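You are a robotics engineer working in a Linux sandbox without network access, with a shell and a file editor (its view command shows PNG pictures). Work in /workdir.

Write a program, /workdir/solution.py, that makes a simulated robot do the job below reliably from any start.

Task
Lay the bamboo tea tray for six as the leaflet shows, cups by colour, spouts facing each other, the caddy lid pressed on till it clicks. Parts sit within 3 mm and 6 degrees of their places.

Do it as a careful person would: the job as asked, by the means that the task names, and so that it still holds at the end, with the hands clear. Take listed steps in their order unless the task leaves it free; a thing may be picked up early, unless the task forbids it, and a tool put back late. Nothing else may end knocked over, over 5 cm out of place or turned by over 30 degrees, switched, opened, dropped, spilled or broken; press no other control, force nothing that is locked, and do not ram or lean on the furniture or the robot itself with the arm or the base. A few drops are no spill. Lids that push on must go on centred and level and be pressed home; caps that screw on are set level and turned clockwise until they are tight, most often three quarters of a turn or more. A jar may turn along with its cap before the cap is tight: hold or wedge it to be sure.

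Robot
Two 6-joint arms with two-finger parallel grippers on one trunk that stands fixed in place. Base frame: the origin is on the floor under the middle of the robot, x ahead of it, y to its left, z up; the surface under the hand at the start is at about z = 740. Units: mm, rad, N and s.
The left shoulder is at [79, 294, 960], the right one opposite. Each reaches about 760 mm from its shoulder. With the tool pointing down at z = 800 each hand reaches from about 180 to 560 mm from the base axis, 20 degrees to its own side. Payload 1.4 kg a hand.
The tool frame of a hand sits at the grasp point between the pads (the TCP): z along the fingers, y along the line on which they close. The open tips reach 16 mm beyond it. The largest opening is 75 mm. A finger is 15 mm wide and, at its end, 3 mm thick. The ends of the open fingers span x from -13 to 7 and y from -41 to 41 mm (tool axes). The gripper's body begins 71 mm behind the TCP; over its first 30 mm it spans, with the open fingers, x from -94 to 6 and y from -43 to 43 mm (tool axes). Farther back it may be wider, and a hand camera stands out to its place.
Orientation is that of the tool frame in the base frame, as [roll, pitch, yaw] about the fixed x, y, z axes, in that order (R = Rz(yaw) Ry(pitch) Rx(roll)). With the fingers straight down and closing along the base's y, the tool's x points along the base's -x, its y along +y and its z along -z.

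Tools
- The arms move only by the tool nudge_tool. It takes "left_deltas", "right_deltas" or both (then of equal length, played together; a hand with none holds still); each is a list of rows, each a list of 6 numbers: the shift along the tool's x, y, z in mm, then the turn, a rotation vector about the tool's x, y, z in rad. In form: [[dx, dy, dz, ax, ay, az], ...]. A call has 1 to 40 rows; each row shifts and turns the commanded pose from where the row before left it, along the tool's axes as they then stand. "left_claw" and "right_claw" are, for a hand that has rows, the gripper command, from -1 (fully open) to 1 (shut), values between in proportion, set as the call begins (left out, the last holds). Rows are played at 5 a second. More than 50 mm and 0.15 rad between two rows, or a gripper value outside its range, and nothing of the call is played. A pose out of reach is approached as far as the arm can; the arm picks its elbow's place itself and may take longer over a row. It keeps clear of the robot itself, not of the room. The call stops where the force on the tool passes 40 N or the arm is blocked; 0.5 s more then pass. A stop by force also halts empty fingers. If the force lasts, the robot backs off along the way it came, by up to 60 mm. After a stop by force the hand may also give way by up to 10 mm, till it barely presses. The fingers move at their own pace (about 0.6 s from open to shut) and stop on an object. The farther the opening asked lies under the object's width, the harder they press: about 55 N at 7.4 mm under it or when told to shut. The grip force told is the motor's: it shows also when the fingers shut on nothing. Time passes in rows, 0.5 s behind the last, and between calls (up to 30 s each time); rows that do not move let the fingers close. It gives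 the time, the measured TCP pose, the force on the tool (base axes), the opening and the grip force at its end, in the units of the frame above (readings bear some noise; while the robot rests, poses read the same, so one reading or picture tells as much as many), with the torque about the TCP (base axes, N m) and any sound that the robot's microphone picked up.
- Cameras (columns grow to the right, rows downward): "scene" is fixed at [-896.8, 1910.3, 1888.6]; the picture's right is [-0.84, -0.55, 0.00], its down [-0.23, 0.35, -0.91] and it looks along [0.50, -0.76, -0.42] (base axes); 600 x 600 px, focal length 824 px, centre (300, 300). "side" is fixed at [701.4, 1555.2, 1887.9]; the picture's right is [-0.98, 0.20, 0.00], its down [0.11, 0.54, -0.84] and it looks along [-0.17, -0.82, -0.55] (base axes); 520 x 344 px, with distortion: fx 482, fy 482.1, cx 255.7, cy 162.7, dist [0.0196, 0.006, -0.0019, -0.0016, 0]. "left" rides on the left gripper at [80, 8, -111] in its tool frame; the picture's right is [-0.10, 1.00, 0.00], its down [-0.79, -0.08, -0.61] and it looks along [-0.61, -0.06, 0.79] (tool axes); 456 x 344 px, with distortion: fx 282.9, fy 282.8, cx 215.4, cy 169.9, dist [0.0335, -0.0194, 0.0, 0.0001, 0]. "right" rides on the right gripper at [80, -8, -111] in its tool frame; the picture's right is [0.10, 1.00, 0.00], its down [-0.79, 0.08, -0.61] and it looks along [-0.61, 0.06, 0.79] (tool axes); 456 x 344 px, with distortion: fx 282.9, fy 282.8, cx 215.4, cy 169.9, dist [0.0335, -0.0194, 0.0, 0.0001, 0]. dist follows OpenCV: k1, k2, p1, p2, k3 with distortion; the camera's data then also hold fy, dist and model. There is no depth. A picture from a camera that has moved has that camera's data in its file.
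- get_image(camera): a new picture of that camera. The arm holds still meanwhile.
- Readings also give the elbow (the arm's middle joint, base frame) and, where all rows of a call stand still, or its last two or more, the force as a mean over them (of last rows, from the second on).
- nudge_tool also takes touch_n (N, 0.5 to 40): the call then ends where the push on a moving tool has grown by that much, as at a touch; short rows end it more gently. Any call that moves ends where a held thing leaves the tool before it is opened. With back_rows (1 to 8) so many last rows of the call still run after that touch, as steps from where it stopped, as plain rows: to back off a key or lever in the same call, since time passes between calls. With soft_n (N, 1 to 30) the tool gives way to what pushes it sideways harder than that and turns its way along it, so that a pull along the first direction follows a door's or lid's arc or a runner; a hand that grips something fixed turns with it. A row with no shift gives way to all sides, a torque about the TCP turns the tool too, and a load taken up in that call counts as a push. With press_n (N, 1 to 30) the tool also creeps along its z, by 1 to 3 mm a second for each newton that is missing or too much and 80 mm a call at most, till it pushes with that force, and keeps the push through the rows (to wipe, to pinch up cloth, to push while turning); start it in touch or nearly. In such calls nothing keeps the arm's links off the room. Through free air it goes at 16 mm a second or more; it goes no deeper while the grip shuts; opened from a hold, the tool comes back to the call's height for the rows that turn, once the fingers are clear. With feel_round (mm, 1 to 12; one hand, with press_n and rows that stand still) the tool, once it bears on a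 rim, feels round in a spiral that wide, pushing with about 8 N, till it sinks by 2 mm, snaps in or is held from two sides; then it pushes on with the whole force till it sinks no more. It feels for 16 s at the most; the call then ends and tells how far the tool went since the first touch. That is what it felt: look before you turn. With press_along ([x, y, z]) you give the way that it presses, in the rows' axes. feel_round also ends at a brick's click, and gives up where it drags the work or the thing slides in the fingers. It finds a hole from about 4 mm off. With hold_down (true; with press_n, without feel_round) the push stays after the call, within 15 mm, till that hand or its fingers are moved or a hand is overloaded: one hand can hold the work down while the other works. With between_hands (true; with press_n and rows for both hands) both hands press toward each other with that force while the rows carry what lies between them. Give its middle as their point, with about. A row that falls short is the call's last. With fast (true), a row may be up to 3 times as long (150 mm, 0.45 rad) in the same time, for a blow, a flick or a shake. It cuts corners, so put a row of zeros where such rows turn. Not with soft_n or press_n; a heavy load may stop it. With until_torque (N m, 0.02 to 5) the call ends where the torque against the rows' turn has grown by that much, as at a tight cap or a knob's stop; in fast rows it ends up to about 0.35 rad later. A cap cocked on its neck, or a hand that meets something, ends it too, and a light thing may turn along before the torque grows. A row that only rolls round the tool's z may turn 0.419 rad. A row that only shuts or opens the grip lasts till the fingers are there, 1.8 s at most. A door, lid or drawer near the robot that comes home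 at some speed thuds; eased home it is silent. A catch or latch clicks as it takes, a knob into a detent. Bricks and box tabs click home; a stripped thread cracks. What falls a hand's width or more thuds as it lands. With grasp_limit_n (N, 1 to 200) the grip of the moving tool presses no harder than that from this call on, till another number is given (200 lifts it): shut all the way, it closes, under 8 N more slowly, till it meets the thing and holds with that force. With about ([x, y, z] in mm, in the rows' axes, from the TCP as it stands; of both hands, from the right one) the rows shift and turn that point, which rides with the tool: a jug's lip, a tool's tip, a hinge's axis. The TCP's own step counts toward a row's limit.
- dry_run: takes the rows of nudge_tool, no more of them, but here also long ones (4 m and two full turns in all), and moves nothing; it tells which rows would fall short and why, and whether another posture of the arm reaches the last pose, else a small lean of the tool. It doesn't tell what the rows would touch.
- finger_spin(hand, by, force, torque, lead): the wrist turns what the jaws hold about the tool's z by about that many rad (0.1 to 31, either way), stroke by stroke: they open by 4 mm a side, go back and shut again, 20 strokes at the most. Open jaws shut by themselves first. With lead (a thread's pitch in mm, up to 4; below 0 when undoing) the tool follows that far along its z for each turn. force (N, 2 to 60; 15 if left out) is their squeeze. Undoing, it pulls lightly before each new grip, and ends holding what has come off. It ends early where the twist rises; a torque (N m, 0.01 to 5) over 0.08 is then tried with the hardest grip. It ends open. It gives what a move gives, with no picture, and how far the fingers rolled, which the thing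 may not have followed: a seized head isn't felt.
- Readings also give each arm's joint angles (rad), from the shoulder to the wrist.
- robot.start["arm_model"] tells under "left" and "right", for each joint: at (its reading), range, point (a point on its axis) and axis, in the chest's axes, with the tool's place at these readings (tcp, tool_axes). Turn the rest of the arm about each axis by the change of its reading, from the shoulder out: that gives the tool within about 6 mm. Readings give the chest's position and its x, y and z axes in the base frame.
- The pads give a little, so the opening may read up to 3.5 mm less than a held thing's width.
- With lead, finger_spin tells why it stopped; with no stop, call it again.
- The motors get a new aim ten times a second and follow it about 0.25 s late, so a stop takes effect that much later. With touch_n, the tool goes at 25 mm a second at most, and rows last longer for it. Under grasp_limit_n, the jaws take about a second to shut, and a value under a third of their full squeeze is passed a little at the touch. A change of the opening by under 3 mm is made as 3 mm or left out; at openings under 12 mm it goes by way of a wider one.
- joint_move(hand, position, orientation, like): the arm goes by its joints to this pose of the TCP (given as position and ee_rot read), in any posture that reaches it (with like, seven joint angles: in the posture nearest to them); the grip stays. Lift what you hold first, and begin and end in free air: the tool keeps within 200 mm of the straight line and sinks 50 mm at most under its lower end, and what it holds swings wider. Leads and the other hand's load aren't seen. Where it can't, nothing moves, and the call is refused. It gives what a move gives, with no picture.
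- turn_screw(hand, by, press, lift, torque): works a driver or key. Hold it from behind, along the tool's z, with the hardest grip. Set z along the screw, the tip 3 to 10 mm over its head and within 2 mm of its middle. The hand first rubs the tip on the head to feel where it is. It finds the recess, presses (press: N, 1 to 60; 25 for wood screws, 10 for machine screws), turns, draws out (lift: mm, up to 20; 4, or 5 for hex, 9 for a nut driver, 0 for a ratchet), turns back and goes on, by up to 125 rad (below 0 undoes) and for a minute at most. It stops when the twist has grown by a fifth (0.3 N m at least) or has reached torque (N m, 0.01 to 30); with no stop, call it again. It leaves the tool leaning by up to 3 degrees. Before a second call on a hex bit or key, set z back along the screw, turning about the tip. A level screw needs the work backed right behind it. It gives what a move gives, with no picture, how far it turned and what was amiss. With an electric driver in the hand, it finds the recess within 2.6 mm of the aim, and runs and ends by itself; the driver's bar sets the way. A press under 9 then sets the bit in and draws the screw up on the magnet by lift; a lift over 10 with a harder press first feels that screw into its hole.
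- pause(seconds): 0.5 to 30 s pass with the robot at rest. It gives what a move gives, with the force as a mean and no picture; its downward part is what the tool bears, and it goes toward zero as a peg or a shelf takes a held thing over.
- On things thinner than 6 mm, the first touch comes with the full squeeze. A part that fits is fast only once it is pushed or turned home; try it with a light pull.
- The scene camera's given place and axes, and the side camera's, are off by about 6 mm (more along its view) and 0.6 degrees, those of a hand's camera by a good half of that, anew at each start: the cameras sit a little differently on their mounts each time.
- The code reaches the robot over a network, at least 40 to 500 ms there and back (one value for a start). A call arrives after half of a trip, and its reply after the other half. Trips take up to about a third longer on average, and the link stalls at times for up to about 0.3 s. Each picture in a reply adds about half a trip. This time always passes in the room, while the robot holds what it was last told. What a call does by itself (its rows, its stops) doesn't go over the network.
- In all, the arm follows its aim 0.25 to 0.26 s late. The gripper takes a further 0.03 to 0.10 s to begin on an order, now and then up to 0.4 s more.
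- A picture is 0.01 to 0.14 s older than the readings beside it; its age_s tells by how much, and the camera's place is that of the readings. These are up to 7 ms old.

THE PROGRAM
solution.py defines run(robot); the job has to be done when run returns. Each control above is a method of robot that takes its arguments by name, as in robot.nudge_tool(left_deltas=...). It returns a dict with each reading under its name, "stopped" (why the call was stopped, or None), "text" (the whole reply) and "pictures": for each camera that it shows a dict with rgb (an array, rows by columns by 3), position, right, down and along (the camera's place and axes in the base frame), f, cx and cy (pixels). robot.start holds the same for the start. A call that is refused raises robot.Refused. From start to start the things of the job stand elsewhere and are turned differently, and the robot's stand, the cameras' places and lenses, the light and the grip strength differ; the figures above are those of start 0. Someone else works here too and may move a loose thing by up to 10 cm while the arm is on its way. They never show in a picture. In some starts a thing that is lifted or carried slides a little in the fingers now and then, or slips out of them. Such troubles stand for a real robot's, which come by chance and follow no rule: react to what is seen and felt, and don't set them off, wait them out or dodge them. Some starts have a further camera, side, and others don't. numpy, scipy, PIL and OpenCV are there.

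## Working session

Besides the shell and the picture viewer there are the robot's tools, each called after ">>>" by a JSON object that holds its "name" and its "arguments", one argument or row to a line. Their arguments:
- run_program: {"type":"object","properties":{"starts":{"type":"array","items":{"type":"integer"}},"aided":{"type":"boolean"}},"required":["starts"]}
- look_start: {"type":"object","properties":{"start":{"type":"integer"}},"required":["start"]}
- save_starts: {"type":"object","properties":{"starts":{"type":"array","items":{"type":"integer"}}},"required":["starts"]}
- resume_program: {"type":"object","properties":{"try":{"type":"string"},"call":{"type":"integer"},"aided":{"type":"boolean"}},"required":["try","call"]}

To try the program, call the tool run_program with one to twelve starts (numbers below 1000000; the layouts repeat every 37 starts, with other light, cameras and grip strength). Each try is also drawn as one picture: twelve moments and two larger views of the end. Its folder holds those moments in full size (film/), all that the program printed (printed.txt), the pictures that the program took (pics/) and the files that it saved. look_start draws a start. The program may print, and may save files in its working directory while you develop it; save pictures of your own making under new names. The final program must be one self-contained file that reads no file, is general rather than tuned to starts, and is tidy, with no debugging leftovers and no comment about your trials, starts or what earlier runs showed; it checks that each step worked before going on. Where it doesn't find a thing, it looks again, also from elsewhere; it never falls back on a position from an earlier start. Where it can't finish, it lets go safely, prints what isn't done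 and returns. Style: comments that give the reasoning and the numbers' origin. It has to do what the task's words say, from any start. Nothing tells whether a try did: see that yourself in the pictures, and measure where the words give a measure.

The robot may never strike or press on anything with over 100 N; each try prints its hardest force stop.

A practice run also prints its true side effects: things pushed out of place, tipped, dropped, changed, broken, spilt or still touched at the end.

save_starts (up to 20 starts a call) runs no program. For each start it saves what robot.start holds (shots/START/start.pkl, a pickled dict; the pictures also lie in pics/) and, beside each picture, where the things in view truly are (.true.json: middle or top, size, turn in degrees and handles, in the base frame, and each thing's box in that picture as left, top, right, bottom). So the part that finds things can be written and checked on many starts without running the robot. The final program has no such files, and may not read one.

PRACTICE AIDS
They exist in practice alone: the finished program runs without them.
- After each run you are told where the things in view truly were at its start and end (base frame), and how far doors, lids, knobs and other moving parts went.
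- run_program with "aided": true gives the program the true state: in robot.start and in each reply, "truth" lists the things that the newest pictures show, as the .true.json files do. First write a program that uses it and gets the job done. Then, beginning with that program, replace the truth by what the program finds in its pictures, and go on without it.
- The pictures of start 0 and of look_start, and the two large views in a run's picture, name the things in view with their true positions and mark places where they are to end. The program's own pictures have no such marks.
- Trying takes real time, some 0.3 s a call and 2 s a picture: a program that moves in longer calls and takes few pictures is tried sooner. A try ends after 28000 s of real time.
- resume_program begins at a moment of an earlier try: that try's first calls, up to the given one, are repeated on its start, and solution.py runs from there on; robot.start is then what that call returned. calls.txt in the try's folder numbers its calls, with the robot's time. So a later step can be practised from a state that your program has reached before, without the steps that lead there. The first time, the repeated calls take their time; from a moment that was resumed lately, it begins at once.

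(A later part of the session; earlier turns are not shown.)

```bash
cd /workdir && ls && wc -l src/*.py && cat build.sh && cat src/10_geometry.py src/20_arm.py
```

```text
__pycache__
a18.py
base.py
build.sh
bundle.py
c0.pkl
c1.py
c2.py
c3.py
c4.py
c5.py
c6.py
cal.pkl
d1.pkl
d2.pkl
d3.pkl
d4.pkl
d5.pkl
d6.pkl
d7.pkl
devdrv.py
dv.py
e1.py
e2.py
e3.py
e4.py
e5.py
e6.py
e7.py
e8.py
e9.py
ev.py
ex16.py
ex18.py
f1.py
f10.py
f2.py
f3.py
f4.py
f5.py
f6.py
f7.py
f8.py
f9.py
found.pkl
found0.pkl
found1.pkl
g1.py
g2.py
g3.py
h2.py
h2_0.pkl
h2_1.pkl
h3.py
hs.py
kin.py
lf.py
lib.py
mksnap.py
mont.py
o0.txt
o1.txt
old_35.py
ortho.py
p1.py
p2.py
p3.py
pics
rep.py
runs
seg.sh
shapes.pkl
shapes0.py
shots
sm.sh
smoke.py
snap.py
solution.py
src
src_ctx3
src_ctx4
src_ctx5
src_ctx6
src_ctx8
src_ctx9
start0
t1.py
t2.py
t3.py
t4.py
t5.py
tr.py
u1.py
u10.py
u11.py
u12.py
u13.py
u14.py
u2.py
u3.py
u4.py
u5.py
u6.py
u7.py
u8.py
u9.py
v
w1.py
w10.py
w11.py
w12.py
w13.py
w14.py
w15.py
w16.py
w17.py
w2.py
w3.py
w4.py
w5.py
w6.py
w7.py
w8.py
w9.py
x0.pkl
x1.py
x2.py
x3.py
x4.py
x5.py
x6.py
x7.py
x8.py
x9.py
y1.py
y2.py
y3.py
y4.py
z1.py
z2.py
z3.py
z4.py
z5.py
z6.py
z7.py
   118 src/10_geometry.py
   270 src/20_arm.py
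   230 src/30_shapes.py
    66 src/35_parts.py
   246 src/40_seeing.py
   114 src/50_calibrating.py
   258 src/55_finding.py
   132 src/60_room.py
   225 src/65_planning.py
   275 src/70_watching.py
   263 src/80_handling.py
   194 src/90_job.py
  2391 total
#!/bin/bash
# build.sh [extra.py]: development build; build.sh final: the plain program
cd /workdir
if [ "$1" = final ]; then cat src/*.py > solution.py; else cat src/*.py devdrv.py $1 > solution.py; fi
python3 -m py_compile solution.py && wc -l solution.py
import contextlib
import functools
import itertools
import math
from collections import namedtuple

import cv2
import numpy as np

# ---------------------------------------------------------------------------
# Geometry. Poses are 4x4 matrices in the base frame; units are mm and rad.
# ---------------------------------------------------------------------------

TABLE = 740.0
UP = np.array([0.0, 0.0, 1.0])


def rot(vector):
    return cv2.Rodrigues(np.asarray(vector, float))[0]


def turn_of(matrix):
    """Rotation vector of a rotation matrix (exact for small turns too)."""
    sine = 0.5 * np.array([matrix[2, 1] - matrix[1, 2], matrix[0, 2] - matrix[2, 0],
                           matrix[1, 0] - matrix[0, 1]])
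    size = np.linalg.norm(sine)
    angle = math.atan2(size, 0.5 * (np.trace(matrix) - 1))
    if angle > 3.0:
        return cv2.Rodrigues(np.ascontiguousarray(matrix))[0].ravel()
    return sine * (angle / size if size > 1e-12 else 1.0)


def rpy(roll, pitch, yaw):
    return rot([0, 0, yaw]) @ rot([0, pitch, 0]) @ rot([roll, 0, 0])


def pose(place=(0, 0, 0), axes=None):
    result = np.eye(4)
    result[:3, 3] = place
    if axes is not None:
        result[:3, :3] = axes
    return result


def upright(place, yaw=0.0):
    return pose(place, rot([0, 0, yaw]))


def inverse(a):
    return pose(-a[:3, 3] @ a[:3, :3], a[:3, :3].T)


def apply(a, points):
    return np.asarray(points, float) @ a[:3, :3].T + a[:3, 3]


def shifted(a, shift):
    return pose(a[:3, 3] + shift, a[:3, :3])


def about(point, turn):
    """A turn about a point."""
    return pose(point, rot(turn)) @ pose(-np.asarray(point))


def blend(a, b, share):
    turn = turn_of(a[:3, :3].T @ b[:3, :3])
    return pose(a[:3, 3] + share * (b[:3, 3] - a[:3, 3]), a[:3, :3] @ rot(share * turn))


def yaw_of(a):
    return math.atan2(a[1, 0], a[0, 0])


def lean_of(a):
    return math.acos(max(-1.0, min(1.0, a[2, 2])))


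def wrap(angle):
    return (angle + math.pi) % (2 * math.pi) - math.pi


def flat_distance(a, b):
    return math.hypot(a[0, 3] - b[0, 3], a[1, 3] - b[1, 3])


def tool_pose(place, heading, tilt):
    """Fingers down, the camera looking along `heading`, tips tilted forward by `tilt`."""
    return pose(place, rpy(0, -tilt, heading) @ np.diag([-1.0, 1.0, -1.0]))


def heading_of(tool):
    return math.atan2(-tool[0, 1], tool[1, 1])


def tilt_of(tool):
    heading = heading_of(tool)
    return math.atan2(tool[0, 2] * math.cos(heading) + tool[1, 2] * math.sin(heading), -tool[2, 2])


def circle(count):
    angles = np.arange(count) * 2 * math.pi / count
    return np.stack([np.cos(angles), np.sin(angles), 0 * angles], 1)


class Unknown:
    """A vector that is estimated from pictures, with its prior mean and spread."""

    def __init__(self, spread):
        self.spread = np.array(spread, float)
        self.value = np.zeros(len(spread))
        self.mean = np.zeros(len(spread))


class Trouble(Exception):
    """A step did not go as planned; the caller looks again and retries."""


# ---------------------------------------------------------------------------
# The arms. Joint vectors are (azimuth, shoulder, elbow, pitch, side, roll).
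# ---------------------------------------------------------------------------

# Link lengths, from robot.start["arm_model"].
SHOULDER_OUT, UPPER_ARM, FOREARM, WRIST_LINK, FOREARM_KINK = 20.0, 264.0, 252.2, 74.0, 0.24
WRIST_IN_TOOL = np.array([-44.0, 0.0, -166.3])
# The joints' ranges, less a margin for their zero errors and for friction.
JOINT_LOW = np.array([-2.0, -1.0, 0.58, -1.40, -1.30, -1.90])
JOINT_HIGH = np.array([2.0, 1.9, 2.90, 1.44, 1.30, 1.90])
# The azimuth has this much play to either side of its reading (seen in pictures).
BACKLASH = 0.0028
# How far a joint's command leads before friction lets it move, measured with
# slow steps to and fro. The shoulder's share grows with the load on it.
FRICTION = np.array([0.0040 + BACKLASH, 0.0155, 0.0080, 0.0065, 0.0065, 0.0065])
TURNING = 0.001  # a joint's lead changes sides while its goal turns back by twice this
# After this long a way in one direction a joint trails its command evenly; it then ends within 0.6 mm.
RUN_UP = np.array([0.009, 0.015, 0.009, 0.008, 0, 0])
# N mm for a radian between command and joint, from the force read while pressing on something firm.
STIFFNESS = np.array([80, 80, 80, 10, 10, 10]) * 1000.0
# What the readings leave out, as means and spreads over calibrations of both arms:
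# six zero errors, the sag of shoulder, elbow and wrist, the base's shift and lean.
ERROR_MEAN = np.array([0, 0.008, -0.003, 0.016, 0.004, 0, 0.004, 0.035, 0.011, -0.008, -2.2, 0, -2.6, 0, -0.0145])
ERROR_SPREAD = [0.003, 0.007, 0.003, 0.035, 0.025, 0.045, 0.004, 0.018, 0.003, 0.003, 1, 1.5, 1.5, 0.003, 0.006]
PLATFORM = np.array([172.0, 470.0, 840.0])  # front, half width and top of the plate that bears the arms
OPENING = 75.0
ORIGIN = np.zeros(3)


class Arm:
    """One arm: its kinematics, their calibration, and moves that allow for friction."""

    def __init__(self, robot, name):
        self.robot, self.name = robot, name
        self.sign = 1 if name == "left" else -1
        self.base = np.array([60.0, 300.0 * self.sign, 960.0])
        # The camera's place in the tool frame, as the robot reports it.
        self.told_mount = pose([80.4, 7.9 * self.sign, -110.75 - 0.85 * self.sign],
                               rpy(-0.6587, 0, math.pi / 2 + 0.0976 * self.sign))
        self.mount_error = Unknown([3.0, 2.5, 3.5, 0.004, 0.004, 0.004])
        self.joint_error = Unknown(ERROR_SPREAD)
        self.local_error = np.zeros(9)  # what the latest picture added to these: six joint errors and a shift
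        self.park = tool_pose([270, 370 * self.sign, 960], 0, 0.1)  # out of the other arm's way, clear of the wall
        self.holds = None
        self.table_colour = None  # as this hand's camera renders it
        self.clicked = False  # a catch was heard during one of its moves
        self.take_reading(robot.start, None)
        self.start_afresh()

    def forward(self, q):
        azimuth, shoulder, elbow, pitch, side, roll = q
        upper = math.pi / 2 - shoulder
        fore = upper - elbow + FOREARM_KINK
        tilt = math.pi - shoulder - elbow - pitch
        out = (SHOULDER_OUT + UPPER_ARM * math.cos(upper) + FOREARM * math.cos(fore)
               + WRIST_LINK * math.sin(tilt))
        up = UPPER_ARM * math.sin(upper) + FOREARM * math.sin(fore) - WRIST_LINK * math.cos(tilt)
        axes = (rot([0, 0, azimuth]) @ rot([0, -tilt, 0]) @ rot([side, 0, 0])
                @ rot([0, 0, -roll])) * [-1, 1, -1]
        wrist = self.base + [out * math.cos(azimuth), out * math.sin(azimuth), up]
        return pose(wrist - axes @ WRIST_IN_TOOL, axes)

    def joints(self, tool):
        """Inverse kinematics; beyond the reach the elbow comes out straight."""
        x, y, z = tool[:3, 3] + tool[:3, :3] @ WRIST_IN_TOOL - self.base
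        azimuth = math.atan2(y, x)
        cos, sin = math.cos(azimuth), math.sin(azimuth)
        (bx, by, bz), (fx, fy, fz) = tool[:3, 0], tool[:3, 2]
        side = math.asin(max(-1.0, min(1.0, fy * cos - fx * sin)))
        tilt = math.atan2(fx * cos + fy * sin, -fz)
        out = math.hypot(x, y) - WRIST_LINK * math.sin(tilt) - SHOULDER_OUT
        up = z + WRIST_LINK * math.cos(tilt)
        bend = math.acos(max(-1.0, min(1.0, (out * out + up * up - UPPER_ARM ** 2 - FOREARM ** 2)
                                       / (2 * UPPER_ARM * FOREARM))))
        shoulder = math.pi / 2 - math.atan2(up, out) - math.atan2(
            FOREARM * math.sin(bend), UPPER_ARM + FOREARM * math.cos(bend))
        elbow = bend + FOREARM_KINK
        ahead = -(bx * cos + by * sin) * math.cos(tilt) - bz * math.sin(tilt)
        roll = math.atan2((by * cos - bx * sin) / max(math.cos(side), 1e-6), ahead)
        return np.array([azimuth, shoulder, elbow, math.pi - tilt - shoulder - elbow, side, roll])

    def reaches(self, tool, margin=0.0):
        q = self.joints(inverse(self.footing()) @ tool)
        return bool(np.all(q > JOINT_LOW + margin) and np.all(q < JOINT_HIGH - margin))

    def error_at(self, q):
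        """True joint angles minus read ones: zero errors, and sag in step with the weight's lever."""
        error = ERROR_MEAN + self.joint_error.value
        fore = math.sin(q[1] + q[2] - FOREARM_KINK)
        hand = math.sin(q[1] + q[2] + q[3])
        loads = [math.sin(q[1]) + 0.6 * fore + 0.2 * hand - 1.0, fore + 0.3 * hand - 1.0,
                 hand - 0.3, math.sin(q[4])]
        return error[:6] + np.concatenate([[-0.3 * error[4]], error[6:10] * loads, [0]])

    def footing(self):
        """The error of the arm's base. The wrist's zero errors hardly move the tips of
        a hand in its usual posture: each comes with a shift that makes up for it."""
        error = ERROR_MEAN + self.joint_error.value
        lean = rot([error[13], error[14], 0])
        shift = error[10:13] + [229 * error[3], -43 * error[4] - 25 * error[5], 0]
        return pose(self.base + shift - lean @ self.base, lean)

    def mount(self):
        error = self.mount_error.value
        return pose(self.told_mount[:3, 3] + error[:3], rot(error[3:]) @ self.told_mount[:3, :3])

    def tool_at(self, q, local_error=None):
        error = self.local_error if local_error is None else local_error
        return shifted(self.footing() @ self.forward(q + self.error_at(q) + error[:6]), error[6:])

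    def tool(self):
        """Where the tool truly is, as far as is known."""
        return self.tool_at(self.q)

    def reading_for(self, tool):
        true = self.joints(inverse(self.footing()) @ shifted(tool, -self.local_error[6:])) - self.local_error[:6]
        return true - self.error_at(true - self.error_at(true))

    def take_reading(self, reply, came_from):
        """Note a reply; within its play the azimuth stays toward where it `came_from`."""
        self.q = self.joints(pose(reply[self.name + "_position"], rpy(*reply[self.name + "_ee_rot"])))
        if came_from is not None:
            self.q[0] += np.clip(came_from - self.q[0], -BACKLASH, BACKLASH)
        self.width = reply[self.name + "_width"]
        self.force = np.array(reply[self.name + "_wrist_force"])

    def start_afresh(self):
        """The robot's commanded pose can't be read; at the start and after a stop it lies near the arm."""
        self.goal = self.trail = self.q  # the readings that the command is to bring about, and a little behind them
        self.command = self.forward(self.q)

    def lead(self, goal):
        """How far each joint's command has to lead this goal, toward the side to which it last turned."""
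        self.trail = np.clip(self.trail, goal - TURNING, goal + TURNING)
        load = [1, 0.6 + 0.7 * math.sin(max(goal[1], 0.0)), 1, 1, 1, 1]
        return FRICTION * load * (goal - self.trail) / TURNING

    def play(self, commands, **options):
        """Send commanded joint vectors as rows; False if the robot stopped early."""
        rows, azimuth = [], self.q[0]
        for command in commands:
            # Drawn along on a longer leash than the true one, this ends on the side the joint came from.
            azimuth = np.clip(azimuth, command[0] - 0.012, command[0] + 0.012)
            start, goal = self.command, self.forward(command)
            step = inverse(start) @ goal
            parts = 1 + int(max(np.linalg.norm(step[:3, 3]) / 49, np.linalg.norm(turn_of(step[:3, :3])) / 0.147))
            for between in [blend(start, goal, (i + 1) / parts) for i in range(parts - 1)] + [goal]:
                step, self.command = inverse(self.command) @ between, between
                rows.append([*step[:3, 3].tolist(), *turn_of(step[:3, :3]).tolist()])
        return all(self.send(rows[first:first + 40], azimuth, **options) for first in range(0, len(rows), 40))

    def send(self, rows, came_from, claw=None, **options):
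        if claw is not None:
            options[self.name + "_claw"] = claw
        try:
            reply = self.robot.nudge_tool(**{self.name + "_deltas": rows}, **options)
        except self.robot.Refused:
            self.start_afresh()
            return False
        self.take_reading(reply, came_from)
        self.clicked |= "snap" in reply["text"] or "click" in reply["text"]
        completed = not reply["stopped"] and "out of reach" not in reply["text"]
        if not completed:
            self.start_afresh()
        return completed

    def follow(self, goals, **options):
        """Move through these joint readings, one row each; False if the robot stopped early."""
        self.goal = goals[-1]
        return self.play([goal + self.lead(goal) for goal in goals], **options)

    def learn(self, point, hopped=False):
        """After a free move, put what the arm has missed its goal by down to the command.

        Up to 2.5 mm of a miss is the scatter of joints that stick and slip. A hop
        repeats a third of that the next time, and three quarters across the arm."""
        reached, meant = self.forward(self.q), self.forward(self.goal)
        miss, turn = apply(reached, point) - apply(meant, point), turn_of(meant[:3, :3].T @ reached[:3, :3])
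        if not hopped and np.linalg.norm(turn) > 0.015:  # less is within the wrist's friction
            self.command = self.command @ about(point, 0.7 * turn)
        shares = np.maximum(1 - 2.5 / max(np.linalg.norm(miss), 2.5), hopped * np.array([0.35, 0.75, 0.35]))
        axes = rot(self.q[0] * UP)
        self.command = shifted(self.command, axes @ (shares * (miss @ axes)))

    def steer(self, goals, **options):
        """Follow these goals through free air."""
        completed = self.follow(goals, **options)
        if completed:
            self.learn(self.foot())
        return completed

    def foot(self):
        """The middle of the held part's underside in the tool frame, or else the TCP."""
        return self.holds.pose(np.eye(4))[:3, 3] if self.holds else ORIGIN

    def aim(self):
        """Where the tool is meant to be."""
        return self.tool_at(self.goal)

    def line(self, start, goal, pace):
        """Joint readings for a straight move, at most `pace` mm a row."""
        turn = np.linalg.norm(turn_of(start[:3, :3].T @ goal[:3, :3]))
        length = max(np.linalg.norm(goal[:3, 3] - start[:3, 3]), 320 * turn)
        return [self.reading_for(blend(start, goal, share)) for share in paced(length, pace)]

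    def glide(self, goal, pace=40.0, **options):
        return self.steer(self.line(self.aim(), goal, pace), **options)

    def bringing(self, point, place):
        """The readings that bring a point of the tool frame to a place, with side and roll left as they are.

        Joints that rest add no scatter of their own, so this is the way to make fine moves."""
        ways = np.array([[1, 0, 0, 0, 0, 0], [0, 1, 0, -1, 0, 0], [0, 0, 1, -1, 0, 0]])
        q = self.goal
        for _ in range(4):
            here, *moved = [apply(self.tool_at(q + 1e-4 * way), point) for way in (0, *ways)]
            step = np.linalg.solve((moved - here).T / 1e-4, place - here)
            q = np.clip(q + step @ ways, JOINT_LOW - 0.1, JOINT_HIGH + 0.05)
        if np.linalg.norm(apply(self.tool_at(q), point) - place) > 1:
            raise Trouble("a place is out of the " + self.name + " arm's reach")
        return q

    def hop(self, point, place):
        """Bring a point of the tool frame down to a place from about 10 mm above it.

        Joints that would hardly turn on that way stick where they happen to be. Taken back by
        a run-up first, they come in from the same side each time and follow small corrections."""
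        goal = self.bringing(point, place)
        way = goal - self.bringing(point, place + 10 * UP)
        start = goal - np.where(way > 0.001, 1, -1) * np.maximum(np.abs(way), RUN_UP)
        distance = np.linalg.norm(apply(self.tool_at(start), point) - apply(self.aim(), point))
        goals = [self.goal + share * (start - self.goal) for share in paced(distance, 14) + [1]]
        self.trail = np.concatenate([self.trail[:4], goal[4:]])  # side and roll rest best without a lead
        completed = self.follow(goals + [start + share * (goal - start) for share in (0.25, 0.5, 0.7, 0.85, 0.95, 1)])
        if completed:
            self.learn(point, hopped=True)
        return completed

    def step(self, point, rise):
        """Move a point of the tool frame straight up or down by a few mm, where it may be in touch."""
        goal = self.bringing(point, apply(self.aim(), point) + rise * UP)
        return self.follow([self.goal + share * (goal - self.goal) for share in paced(abs(rise), 1.5 + abs(rise) / 5)])

    def push(self, point, force):
        """Press straight down with a point of the tool frame that already touches.

        Each joint's command leads by its share of the load over its stiffness. A command
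        that only went down would push sideways too, as the wrist is far the softest."""
        heights = np.array([apply(self.forward(self.goal + 1e-4 * way), point)[2] for way in (0, *np.eye(6))])
        command = self.goal - force * (heights[1:] - heights[0]) / 1e-4 / STIFFNESS
        return self.play([command, command])

    def grip(self, width, **options):
        """Set the fingers' opening with the arm's command at rest."""
        self.send([[0.0] * 6], self.q[0], claw_for(width), **options)


def paced(length, pace):
    """Shares of a way at the end of each row.

    The soft arm swings with a period of 0.5 to 0.8 s. It hardly overshoots if speed is gained and lost over that time."""
    rows = 1 + int(length / pace)
    easing = [0.2, 0.3, 0.3, 0.2] if length / rows > 5 else [1]
    return list(np.cumsum(np.convolve(np.ones(rows) / rows, easing)))


def claw_for(width):
    return float(np.clip(1 - 2 * width / OPENING, -1, 1))
```

```bash
cd /workdir && cat src/60_room.py src/65_planning.py
```

```text
# ---------------------------------------------------------------------------
# The room: what stands where, and how far a hand keeps from it.
# ---------------------------------------------------------------------------

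# Spheres (x, y, z, radius) in the tool frame round the gripper's body and the wrist, with some mm to spare.
HAND_BALLS = np.array([(x, y, -86, 19) for x in (-80, -56, -32, -8) for y in (-29, 0, 29)]
                      + [(-44, 0, -135, 56), (-82, 0, -160, 48), (-44, 0, -185, 50), (35, 0, -111, 14)], float)
CAMERA_RADIUS = 23.0


class Room:
    FAR = 830.0  # no hand reaches a thing beyond this x
    WALL = 18.0  # the wall stands this far beyond the table's right end
    ORGANISER = 60.0  # height of the box at the left
    LEAFLET = 212.0  # half its width; it leans back by 45 degrees
    TRUNK = 30.0  # the robot's own front, above its platform
    ARM_BASES = np.array([(60, 300, 1015, 72), (60, -300, 1015, 72)], float)
    OTHER_ARM = 290.0  # the parked arm keeps beyond this distance from the middle

    def __init__(self, tray):
        self.tray = tray
        holder = Thing("holder", HOLDER, pose([*Tray.HOLDER, Tray.DECK]), (0.01,) * 6, tray=tray)
        self.things = [tray, holder]

    def measure(self, pictures):
        """Find the table's edges, the organiser and the leaflet by their colours."""
        pitch = 4.0
        xs, ys = np.arange(100, 960, pitch, np.float32), np.arange(-760, 700, pitch, np.float32)

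        def shares(colour):
            tinted, weight = tint_map(pictures, colour, xs, ys, TABLE)
            return np.float32((tinted + 0.0005) / (weight + 0.001))

        grey, wood, bamboo = shares("grey") - 0.5, shares("table"), shares("bamboo")
        middle, beside = (xs > 280) & (xs < 640), ys > self.tray.pose()[1, 3] + 220
        self.right = ys[np.cumsum(grey[middle].sum(0)[ys < -350]).argmax()] + pitch / 2
        self.near = xs[np.cumsum(grey[:, abs(ys) < 350].sum(1)[xs < 400]).argmax()] + pitch / 2
        self.left = ys[beside][np.cumsum((wood - bamboo)[middle].sum(0)[beside]).argmax()]
        # The leaflet's foot is a white strip with bare table before and beside it.
        grey[(xs < self.near + 40)[:, None] | (ys < self.right + 8)] = -0.5
        grid = np.stack(np.meshgrid(np.arange(-24, 25), np.arange(-64, 65), [0], indexing="ij"), -1)[:, :, 0] * pitch
        trials = []
        for yaw in np.arange(-0.36, 0.37, 0.03):
            x, y, _ = np.abs(grid @ rot([0, 0, yaw]) - [10, 0, 0]).T
            strip = (x < 10) & (y < self.LEAFLET)
            template = np.float32(2 * strip) - ((x < 22) & (y < self.LEAFLET + 30) & ((grid @ rot([0, 0, yaw])).T[0] < 20))
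            _, score, _, (column, row) = cv2.minMaxLoc(cv2.matchTemplate(grey, template.T, cv2.TM_CCORR))
            trials.append((score, upright([xs[row + 24], ys[column + 64], TABLE], yaw)))
        self.leaflet = max(trials, key=lambda trial: trial[0])[1]

    def standing(self):
        return [thing for thing in self.things[1:] if not thing.hand]

    def named(self, name):
        return [thing for thing in self.things if thing.name == name]

    def area(self):
        return self.near - 40, self.FAR, self.right - 40, self.left + 40

    def floor_under(self, point):
        return TABLE + Tray.DECK * (self.beside_tray(point) < 0)

    def top_under(self, point, radius=0.0):
        columns = self.columns()
        under = np.hypot(*(columns[:, :2] - point[:2]).T) < columns[:, 3] + radius
        return columns[under, 2].max(initial=self.floor_under(point))

    def beside_tray(self, points):
        """How far these points are outside the tray's outline; below zero within it."""
        return (np.abs(apply(inverse(self.tray.pose()), points)[..., :2]) - Tray.HALF).max(-1)

    def inland(self, point):
        """How far a point is from the table's edges, the organiser and the leaflet; below zero beyond them."""
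        (x, y, _), (behind, across, _) = point, apply(inverse(self.leaflet), point)
        return min(x - self.near, self.FAR - x, y - self.right, self.left - y, max(-behind, abs(across) - self.LEAFLET))

    def bears(self, place, margin=0.0):
        """Whether there is table under this pose, or the tray's deck if it is at that height, with a margin."""
        point = place[:3, 3]
        if point[2] > TABLE + Tray.FLOOR / 2:
            return self.beside_tray(point) < -margin
        return min(self.inland(point), self.beside_tray(point)) > margin

    def holds_up(self, thing):
        """Whether a thing could rest in its pose: over the table, and touching it or something else."""
        there = thing.pose()
        return (self.inland(apply(there, thing.shape.middle)) > -5
                and self.gaps(thing.shape.balls(there), self.columns(but=[thing])).min() < 5)

    def settle(self, thing, there, spread):
        """Note where a thing stands; over the tray it goes along with that."""
        thing.move(there, spread, tray=self.tray if self.beside_tray(apply(there, thing.shape.middle)) < 0 else None)

    def columns(self, but=(), berth=0.0):
        """Upright cylinders (x, y, top, radius) round all that stands about, wider by `berth` for loose things."""
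        return np.vstack([self.ARM_BASES] + [thing.shape.columns(thing.pose()) + [0, 0, 0, 0 if thing.tray else berth]
                                             for thing in self.standing() if thing not in but])

    def gaps(self, balls, columns, low=0):
        """Each sphere's distance from all else; the first `low` ones may come right down to the table or the deck."""
        x, y, z, radius = balls.T
        under = z - radius - TABLE
        columns = columns[np.hypot(*(columns[:, :2] - balls[0, :2]).T) < 260]
        apart = np.hypot(x[:, None] - columns[:, 0], y[:, None] - columns[:, 1]) - radius[:, None] - columns[:, 3]
        things = np.maximum(apart, under[:, None] + TABLE - columns[:, 2]).min(1, initial=np.inf)
        beside_tray = self.beside_tray(balls[:, :3]) - radius
        over_deck = beside_tray + 2 * radius < -Tray.RIM_WIDTH
        may_sink = (np.arange(len(balls)) < low) & (under > np.where(over_deck, Tray.DECK, 0) - 1)
        tray = np.where(may_sink & over_deck, np.inf, np.maximum(beside_tray, under - Tray.RIM))
        behind, across, _ = apply(inverse(self.leaflet), balls[:, :3]).T
        leaflet = np.maximum((z - TABLE - behind) / math.sqrt(2), np.abs(across) - self.LEAFLET) - radius
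        robot = np.minimum((np.abs(balls[:, :3]) - PLATFORM).max(1), x - self.TRUNK) - radius
        return np.min([things, tray, leaflet, robot, np.where(may_sink, np.inf, under),
                       y - radius - self.right + self.WALL,
                       np.maximum(self.left - y - radius, under - self.ORGANISER)], axis=0)

    def clearance(self, arm, tool, width, columns, low=False, held=None):
        """How far the hand, with what it holds, keeps from all else; if `low`, the fingers may be at the table."""
        fingers = finger_balls(round(width))
        balls = np.vstack([fingers, HAND_BALLS, [*arm.told_mount[:3, 3], CAMERA_RADIUS]])
        balls[:, :3] = apply(tool, balls[:, :3])
        if held:
            balls = np.vstack([balls, held.shape.balls(held.pose(tool))])
        gaps = self.gaps(balls, columns, len(fingers) if low else 0)
        return np.minimum(gaps, arm.sign * balls[:, 1] - balls[:, 3] + self.OTHER_ARM).min()


@functools.lru_cache
def finger_balls(width):
    return Fingers(width).balls()


# ---------------------------------------------------------------------------
# Planning: which arm holds a part how, so that it can both take it and set it down.
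# ---------------------------------------------------------------------------

# The jaws stay level, so the tilt at which a standing part is taken is the one at which it is set down.
TILTS = np.array([-0.3, -0.15, 0, 0.1, 0.2, 0.3, 0.4, 0.5, 0.6, 0.7, 0.78, 0.86, 0.94, 1.02, 1.1, 1.2])
HEADINGS = np.arange(48) * 2 * math.pi / 48  # counted from the part's own x
PLAY = 7.0  # room between each open finger and the part
HOVER = 45.0  # least height above a grasp from which the part is looked at
APPROACH = 15.0  # height above a seat's mouth at which a part is set straight
SAFE_LEVEL = TABLE + 125  # for the TCP: the tips are above the brush, and so above anything moved unseen
AWKWARD = 4.0  # above this cost, setting the part down on the way is considered
DEAD_END = 100.0  # the cost of a spot from which no way leads on
FALLEN = 0.3  # a part that leans more is taken across its axis and stood up

# `grasp` is the tool's pose for taking the part and `heading` its heading for setting it down:
# in its seat, or else on `spot`, where it may be let go leaning ahead by `lean`.
Move = namedtuple("Move", "cost arm grasp heading spot lean", defaults=(None, None, None, None, 0.0))


def cheapest(moves):
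    return min(moves, key=lambda move: move.cost, default=Move(np.inf))


def opening_for(kind):
    return min(OPENING, kind.width + 2 * PLAY)


def hover_for(kind):
    return max(HOVER, kind.shape.height - kind.tips + 15)


def grasp_pose(kind, there, heading, tilt):
    """The tool's pose for holding a part that stands `there`, with its axis through the middle of the pads."""
    ahead = np.interp(tilt, [-0.3, 0, 0.35], [-4, 1, 7])
    height = 16.6 * math.cos(tilt) + 5 * abs(math.sin(tilt)) - 5  # over the pads' middle, 5 above the fingertips
    middle = apply(there, UP * (kind.tips + 5)) + UP * height
    return tool_pose(middle - [ahead * math.cos(heading), ahead * math.sin(heading), 0], heading, tilt)


def grip_on(part):
    """The tool's pose in the frame of the part that it holds."""
    return inverse(part.pose(np.eye(4)))


def holding(part, there, heading, lean=0.0):
    """The tool's pose that has the held part standing `there`, or tipped ahead by `lean` and resting on that level."""
    grip = grip_on(part)
    tool = upright(there[:3, 3], heading - heading_of(grip)) @ grip
    if lean:
        tool = about(apply(there, part.shape.middle), lean * tool[:3, 1]) @ tool
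        tool = shifted(tool, (there[2, 3] - part.shape.lowest(part.pose(tool))) * UP)
    return tool


def obstacles(room, part, there, with_tubes=True):
    """What the hand has to keep clear of when it holds the part in this pose."""
    columns = room.columns(but=[part])
    # What the part sits in lies right under the fingertips by design.
    columns = columns[np.hypot(*(columns[:, :2] - there[:2, 3]).T) > 8]
    own = part.shape.columns(there)
    return np.vstack([columns, own[own[:, 3] < 7]]) if with_tubes and part.shape.tubes else columns


def sight_past_platform(eye, point):
    """By how much the line of sight to a point passes before the platform's edge."""
    return point[0] + (eye[0] - point[0]) * max(PLATFORM[2] - point[2], 0) / (eye[2] - point[2]) - PLATFORM[0]


def tool_cost(room, arm, tool, kind, columns, depth=0.0):
    """How awkward it is to hold a part from this pose, `depth` down in a seat; infinite if it can't be done."""
    q = arm.joints(inverse(arm.footing()) @ tool)
    spare = min((q - JOINT_LOW).min(), (JOINT_HIGH - q).min())
    if spare < 0.02 or not arm.reaches(shifted(tool, max(hover_for(kind), depth + APPROACH) * UP)):
        return np.inf
    gap = room.clearance(arm, tool, opening_for(kind), columns, low=True)
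    hidden = max(0, 20 - sight_past_platform(apply(tool, arm.told_mount[:3, 3]) + HOVER * UP, tool[:3, 3]))
    # A tilted camera sees the table badly; a nearly straight elbow and a turned wrist steer badly.
    return (3 * (tilt_of(tool) - 0.1) ** 2 + (hidden / 20) ** 2 + 0.25 * q[5] ** 2 + 0.5 * q[4] ** 2
            + 10 * max(0, 0.45 - spare) ** 2 + 12 / gap ** 1.5) if gap > 1 else np.inf


def grasp_costs(room, arm, part, there, depth=0.0, with_tubes=True):
    """The cost of holding the part `there`, for each tilt and heading."""
    kind, columns, headings = KINDS[part.name], obstacles(room, part, there, with_tubes), HEADINGS + yaw_of(there)
    costs = np.array([[tool_cost(room, arm, grasp_pose(kind, there, heading, tilt), kind, columns, depth)
                       for heading in headings] for tilt in TILTS])
    # The fingers meet a part that leans toward one of them at different heights.
    return costs + 30 * (there[1, 2] * np.cos(headings) - there[0, 2] * np.sin(headings)) ** 2


def held_costs(room, part, there, depth=0.0, lean=0.0):
    """The same for a part that stays in the fingers as it is now, so that only the heading is free."""
    columns = obstacles(room, part, there, with_tubes=False)
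    costs = [tool_cost(room, part.hand, holding(part, there, heading, lean), KINDS[part.name], columns, depth)
             for heading in HEADINGS + yaw_of(there)]
    return np.tile(costs, (len(TILTS), 1))


def best_move(arm, part, pick_costs, put_costs, there):
    """The cheapest pair of grasps for bringing the part `there`; one with a spout is held alike at both ends."""
    if part.shape.tubes:
        i, j = np.unravel_index((pick_costs + put_costs).argmin(), pick_costs.shape)
        k = j
    else:
        i = (pick_costs.min(1) + put_costs.min(1)).argmin()
        j, k = pick_costs[i].argmin(), put_costs[i].argmin()
    grasp = grasp_pose(KINDS[part.name], part.pose(), HEADINGS[j] + yaw_of(part.pose()), TILTS[i])
    return Move(pick_costs[i, j] + put_costs[i, k], arm, grasp, HEADINGS[k] + yaw_of(there))


def free_spots(room, part, on_deck):
    """Bare places on the table, and if asked on the tray's deck, spread out, the roomiest first."""
    tray, columns = room.tray.pose(), room.columns(but=[part])
    grid = [upright([x, y, TABLE]) for x in range(220, 700, 20) for y in range(-420, 421, 20)]
    # The flat stretches of the deck between the recesses.
    grid += [upright(apply(tray, [x, y, Tray.DECK])) for x in (-46, 46) for y in (-56, 26) if on_deck]
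    rooms = [((np.hypot(*(columns[:, :2] - spot[:2, 3]).T) - columns[:, 3]).min(), spot)
             for spot in grid if room.bears(spot, part.shape.radius + 15)]
    spots = []
    for free, spot in sorted(rooms, key=lambda entry: -entry[0]):
        if free > part.shape.extent + 8 and all(flat_distance(spot, other) > 70 for other in spots):
            spots.append(spot)
    return spots


def by_way_of_spot(room, part, spots, pick_costs, put_costs, lean):
    """The first leg of the cheapest way by a spot where the part is set down and taken anew, by either arm.

    The costs are given for each arm. If no way leads on to the seat, any spot that can be reached is named."""
    ways = []
    for spot in spots:
        costs = {arm: grasp_costs(room, arm, part, spot, with_tubes=False) for arm in {*put_costs, *pick_costs}}
        down = {part.hand: held_costs(room, part, spot, lean=lean)} if part.hand else costs
        for turn in range(0, len(HEADINGS), 2) if part.shape.tubes else [0]:
            there = spot @ upright(ORIGIN, HEADINGS[turn])
            first = cheapest(best_move(arm, part, cost, np.roll(down[arm], -turn, axis=1), there)
                             for arm, cost in pick_costs.items())
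            onward = cheapest(best_move(arm, part, np.roll(costs[arm], -turn, axis=1), cost, there)
                              for arm, cost in put_costs.items())
            ways.append(first._replace(cost=first.cost + min(onward.cost, DEAD_END) + 1, spot=there, lean=lean))
    return cheapest(ways)


def leans_for(shape):
    """The leans at which a part may be let go: up to half of that at which it would fall over, or on its side."""
    rocking = [0.13, 0.26] if shape.profile[1, 0] > 0.25 * shape.height else []
    lying = [1.45] if shape.height > 1.4 * shape.radius else []
    return [0.0] + [sign * lean for lean in rocking + lying for sign in (1, -1)]


def righting_move(room, arms, part, there):
    """A grasp across the axis of a part that has fallen over, from which the wrist can stand it up.

    Where there is none, one is named for laying it down in a better direction."""
    kind, columns, moves = KINDS[part.name], obstacles(room, part, there), []
    bearing, floor = math.atan2(there[1, 2], there[0, 2]), part.shape.lowest(there)
    # Tipped up about the jaws' line, this frame is that of the standing part.
    tipped = pose(there[:3, 3], rot([0, 0, bearing]) @ rot([0, lean_of(there), 0]))
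    for sense, tilt, lower in itertools.product((1, -1), np.arange(-0.8, 0.95, 0.075), {0, 15 * (kind.tips > 30)}):
        held_tilt = wrap(tilt + sense * lean_of(there))
        # Near the table, the gripper's body bounds the tilt one way and the camera the other.
        lean = next((lean for lean in leans_for(part.shape) if -0.72 < wrap(held_tilt - lean) < 0.9), None)
        if lean is not None:
            tool = tipped @ grasp_pose(kind, pose(-lower * UP), 0 if sense > 0 else math.pi, held_tilt)
            lift = max(0, floor + 1.5 + 16.6 * math.cos(tilt) + 5 * abs(math.sin(tilt)) - tool[2, 3])
            tool = shifted(tool, lift * UP)
            extra = 6 * abs(lean) + 3 * (wrap(held_tilt - lean) - 0.2) ** 2 + lower / 15 + lift / 3
            moves += [Move(tool_cost(room, arm, tool, kind, columns) + extra, arm, tool) for arm in arms]
    return cheapest(moves)


def laying_move(room, part, spots, lean):
    """Where to lay the held part on its side so that it can be stood up from there."""
    arm, moves = part.hand, []
    for spot in [spot for spot in spots if spot[2, 3] == TABLE][:8]:
        costs = held_costs(room, part, spot, lean=lean)[0]
        for k in [k for k in range(0, len(HEADINGS), 3) if costs[k] < np.inf]:
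            onward = righting_move(room, [arm], part, part.pose(holding(part, spot, HEADINGS[k], lean)))
            moves.append(Move(costs[k] + min(onward.cost, DEAD_END), arm, None, HEADINGS[k], spot, lean))
    return cheapest(moves)


def raised(arm, tool, level):
    """The pose straight above this one at the level, or as near to it as the arm reaches."""
    for rise in np.arange(level - tool[2, 3], 0, -10):
        if arm.reaches(shifted(tool, rise * UP)):
            return shifted(tool, rise * UP)
    return tool


def route(room, arm, goal, width):
    """Joint readings for a way up, across and down to the goal that keeps 20 mm from everything if it can.

    A part is carried no higher than need be, and stays at that level over the goal for a look."""
    start, held, ways = arm.aim(), arm.holds, []
    columns, levels = room.columns(), SAFE_LEVEL + np.array([0, 25, 50])
    if held:
        columns = room.columns(berth=30)
        levels = TABLE + np.array([45, 60, 75, 90, 110, 130, 160]) + start[2, 3] - held.shape.lowest(held.pose(start))
    for level in [0] * (flat_distance(start, goal) < 30) + list(levels):
        ends = raised(arm, start, level), raised(arm, goal, level)
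        first, last = (arm.reading_for(end) for end in ends)
        # An arch of the shoulder lifts the hand and draws it in, away from the wall and the leaflet.
        for arch in (0.0, 0.2, 0.4):
            def at(share):
                lift = arch * math.sin(math.pi * share) * np.array([0, -1, 0, 1, 0, 0])
                return np.clip(first + share * (last - first) + lift, JOINT_LOW - 0.1, JOINT_HIGH + 0.05)

            tools = [arm.tool_at(at(share)) for share in np.linspace(0, 1, 21)]
            gaps = np.array([room.clearance(arm, tool, width, columns, held=held) for tool in tools])
            length = sum(max(np.linalg.norm(b[:3, 3] - a[:3, 3]), 320 * np.linalg.norm(turn_of(a[:3, :3].T @ b[:3, :3])))
                         for a, b in zip(tools, tools[1:]))
            climb = 2 * max(tool[2, 3] for tool in tools) - start[2, 3] - goal[2, 3]
            ways.append(((np.maximum(20 - gaps, 0) ** 2).sum() + 0.05 * length + (0.25 if held else 0.05) * climb,
                         tools, ends, [at(share) for share in paced(length, 38)]))
    _, tools, ends, across = min(ways, key=lambda way: way[0])
    columns = room.columns()
    if min(room.clearance(arm, tool, width, columns, held=held) for tool in tools[1:]) < -5:
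        raise Trouble("there is no free way")
    up = arm.line(start, ends[0], 30) if ends[0] is not start else []
    down = arm.line(ends[1], goal, 30) if ends[1] is not goal and not held else []
    return up + across + down
```

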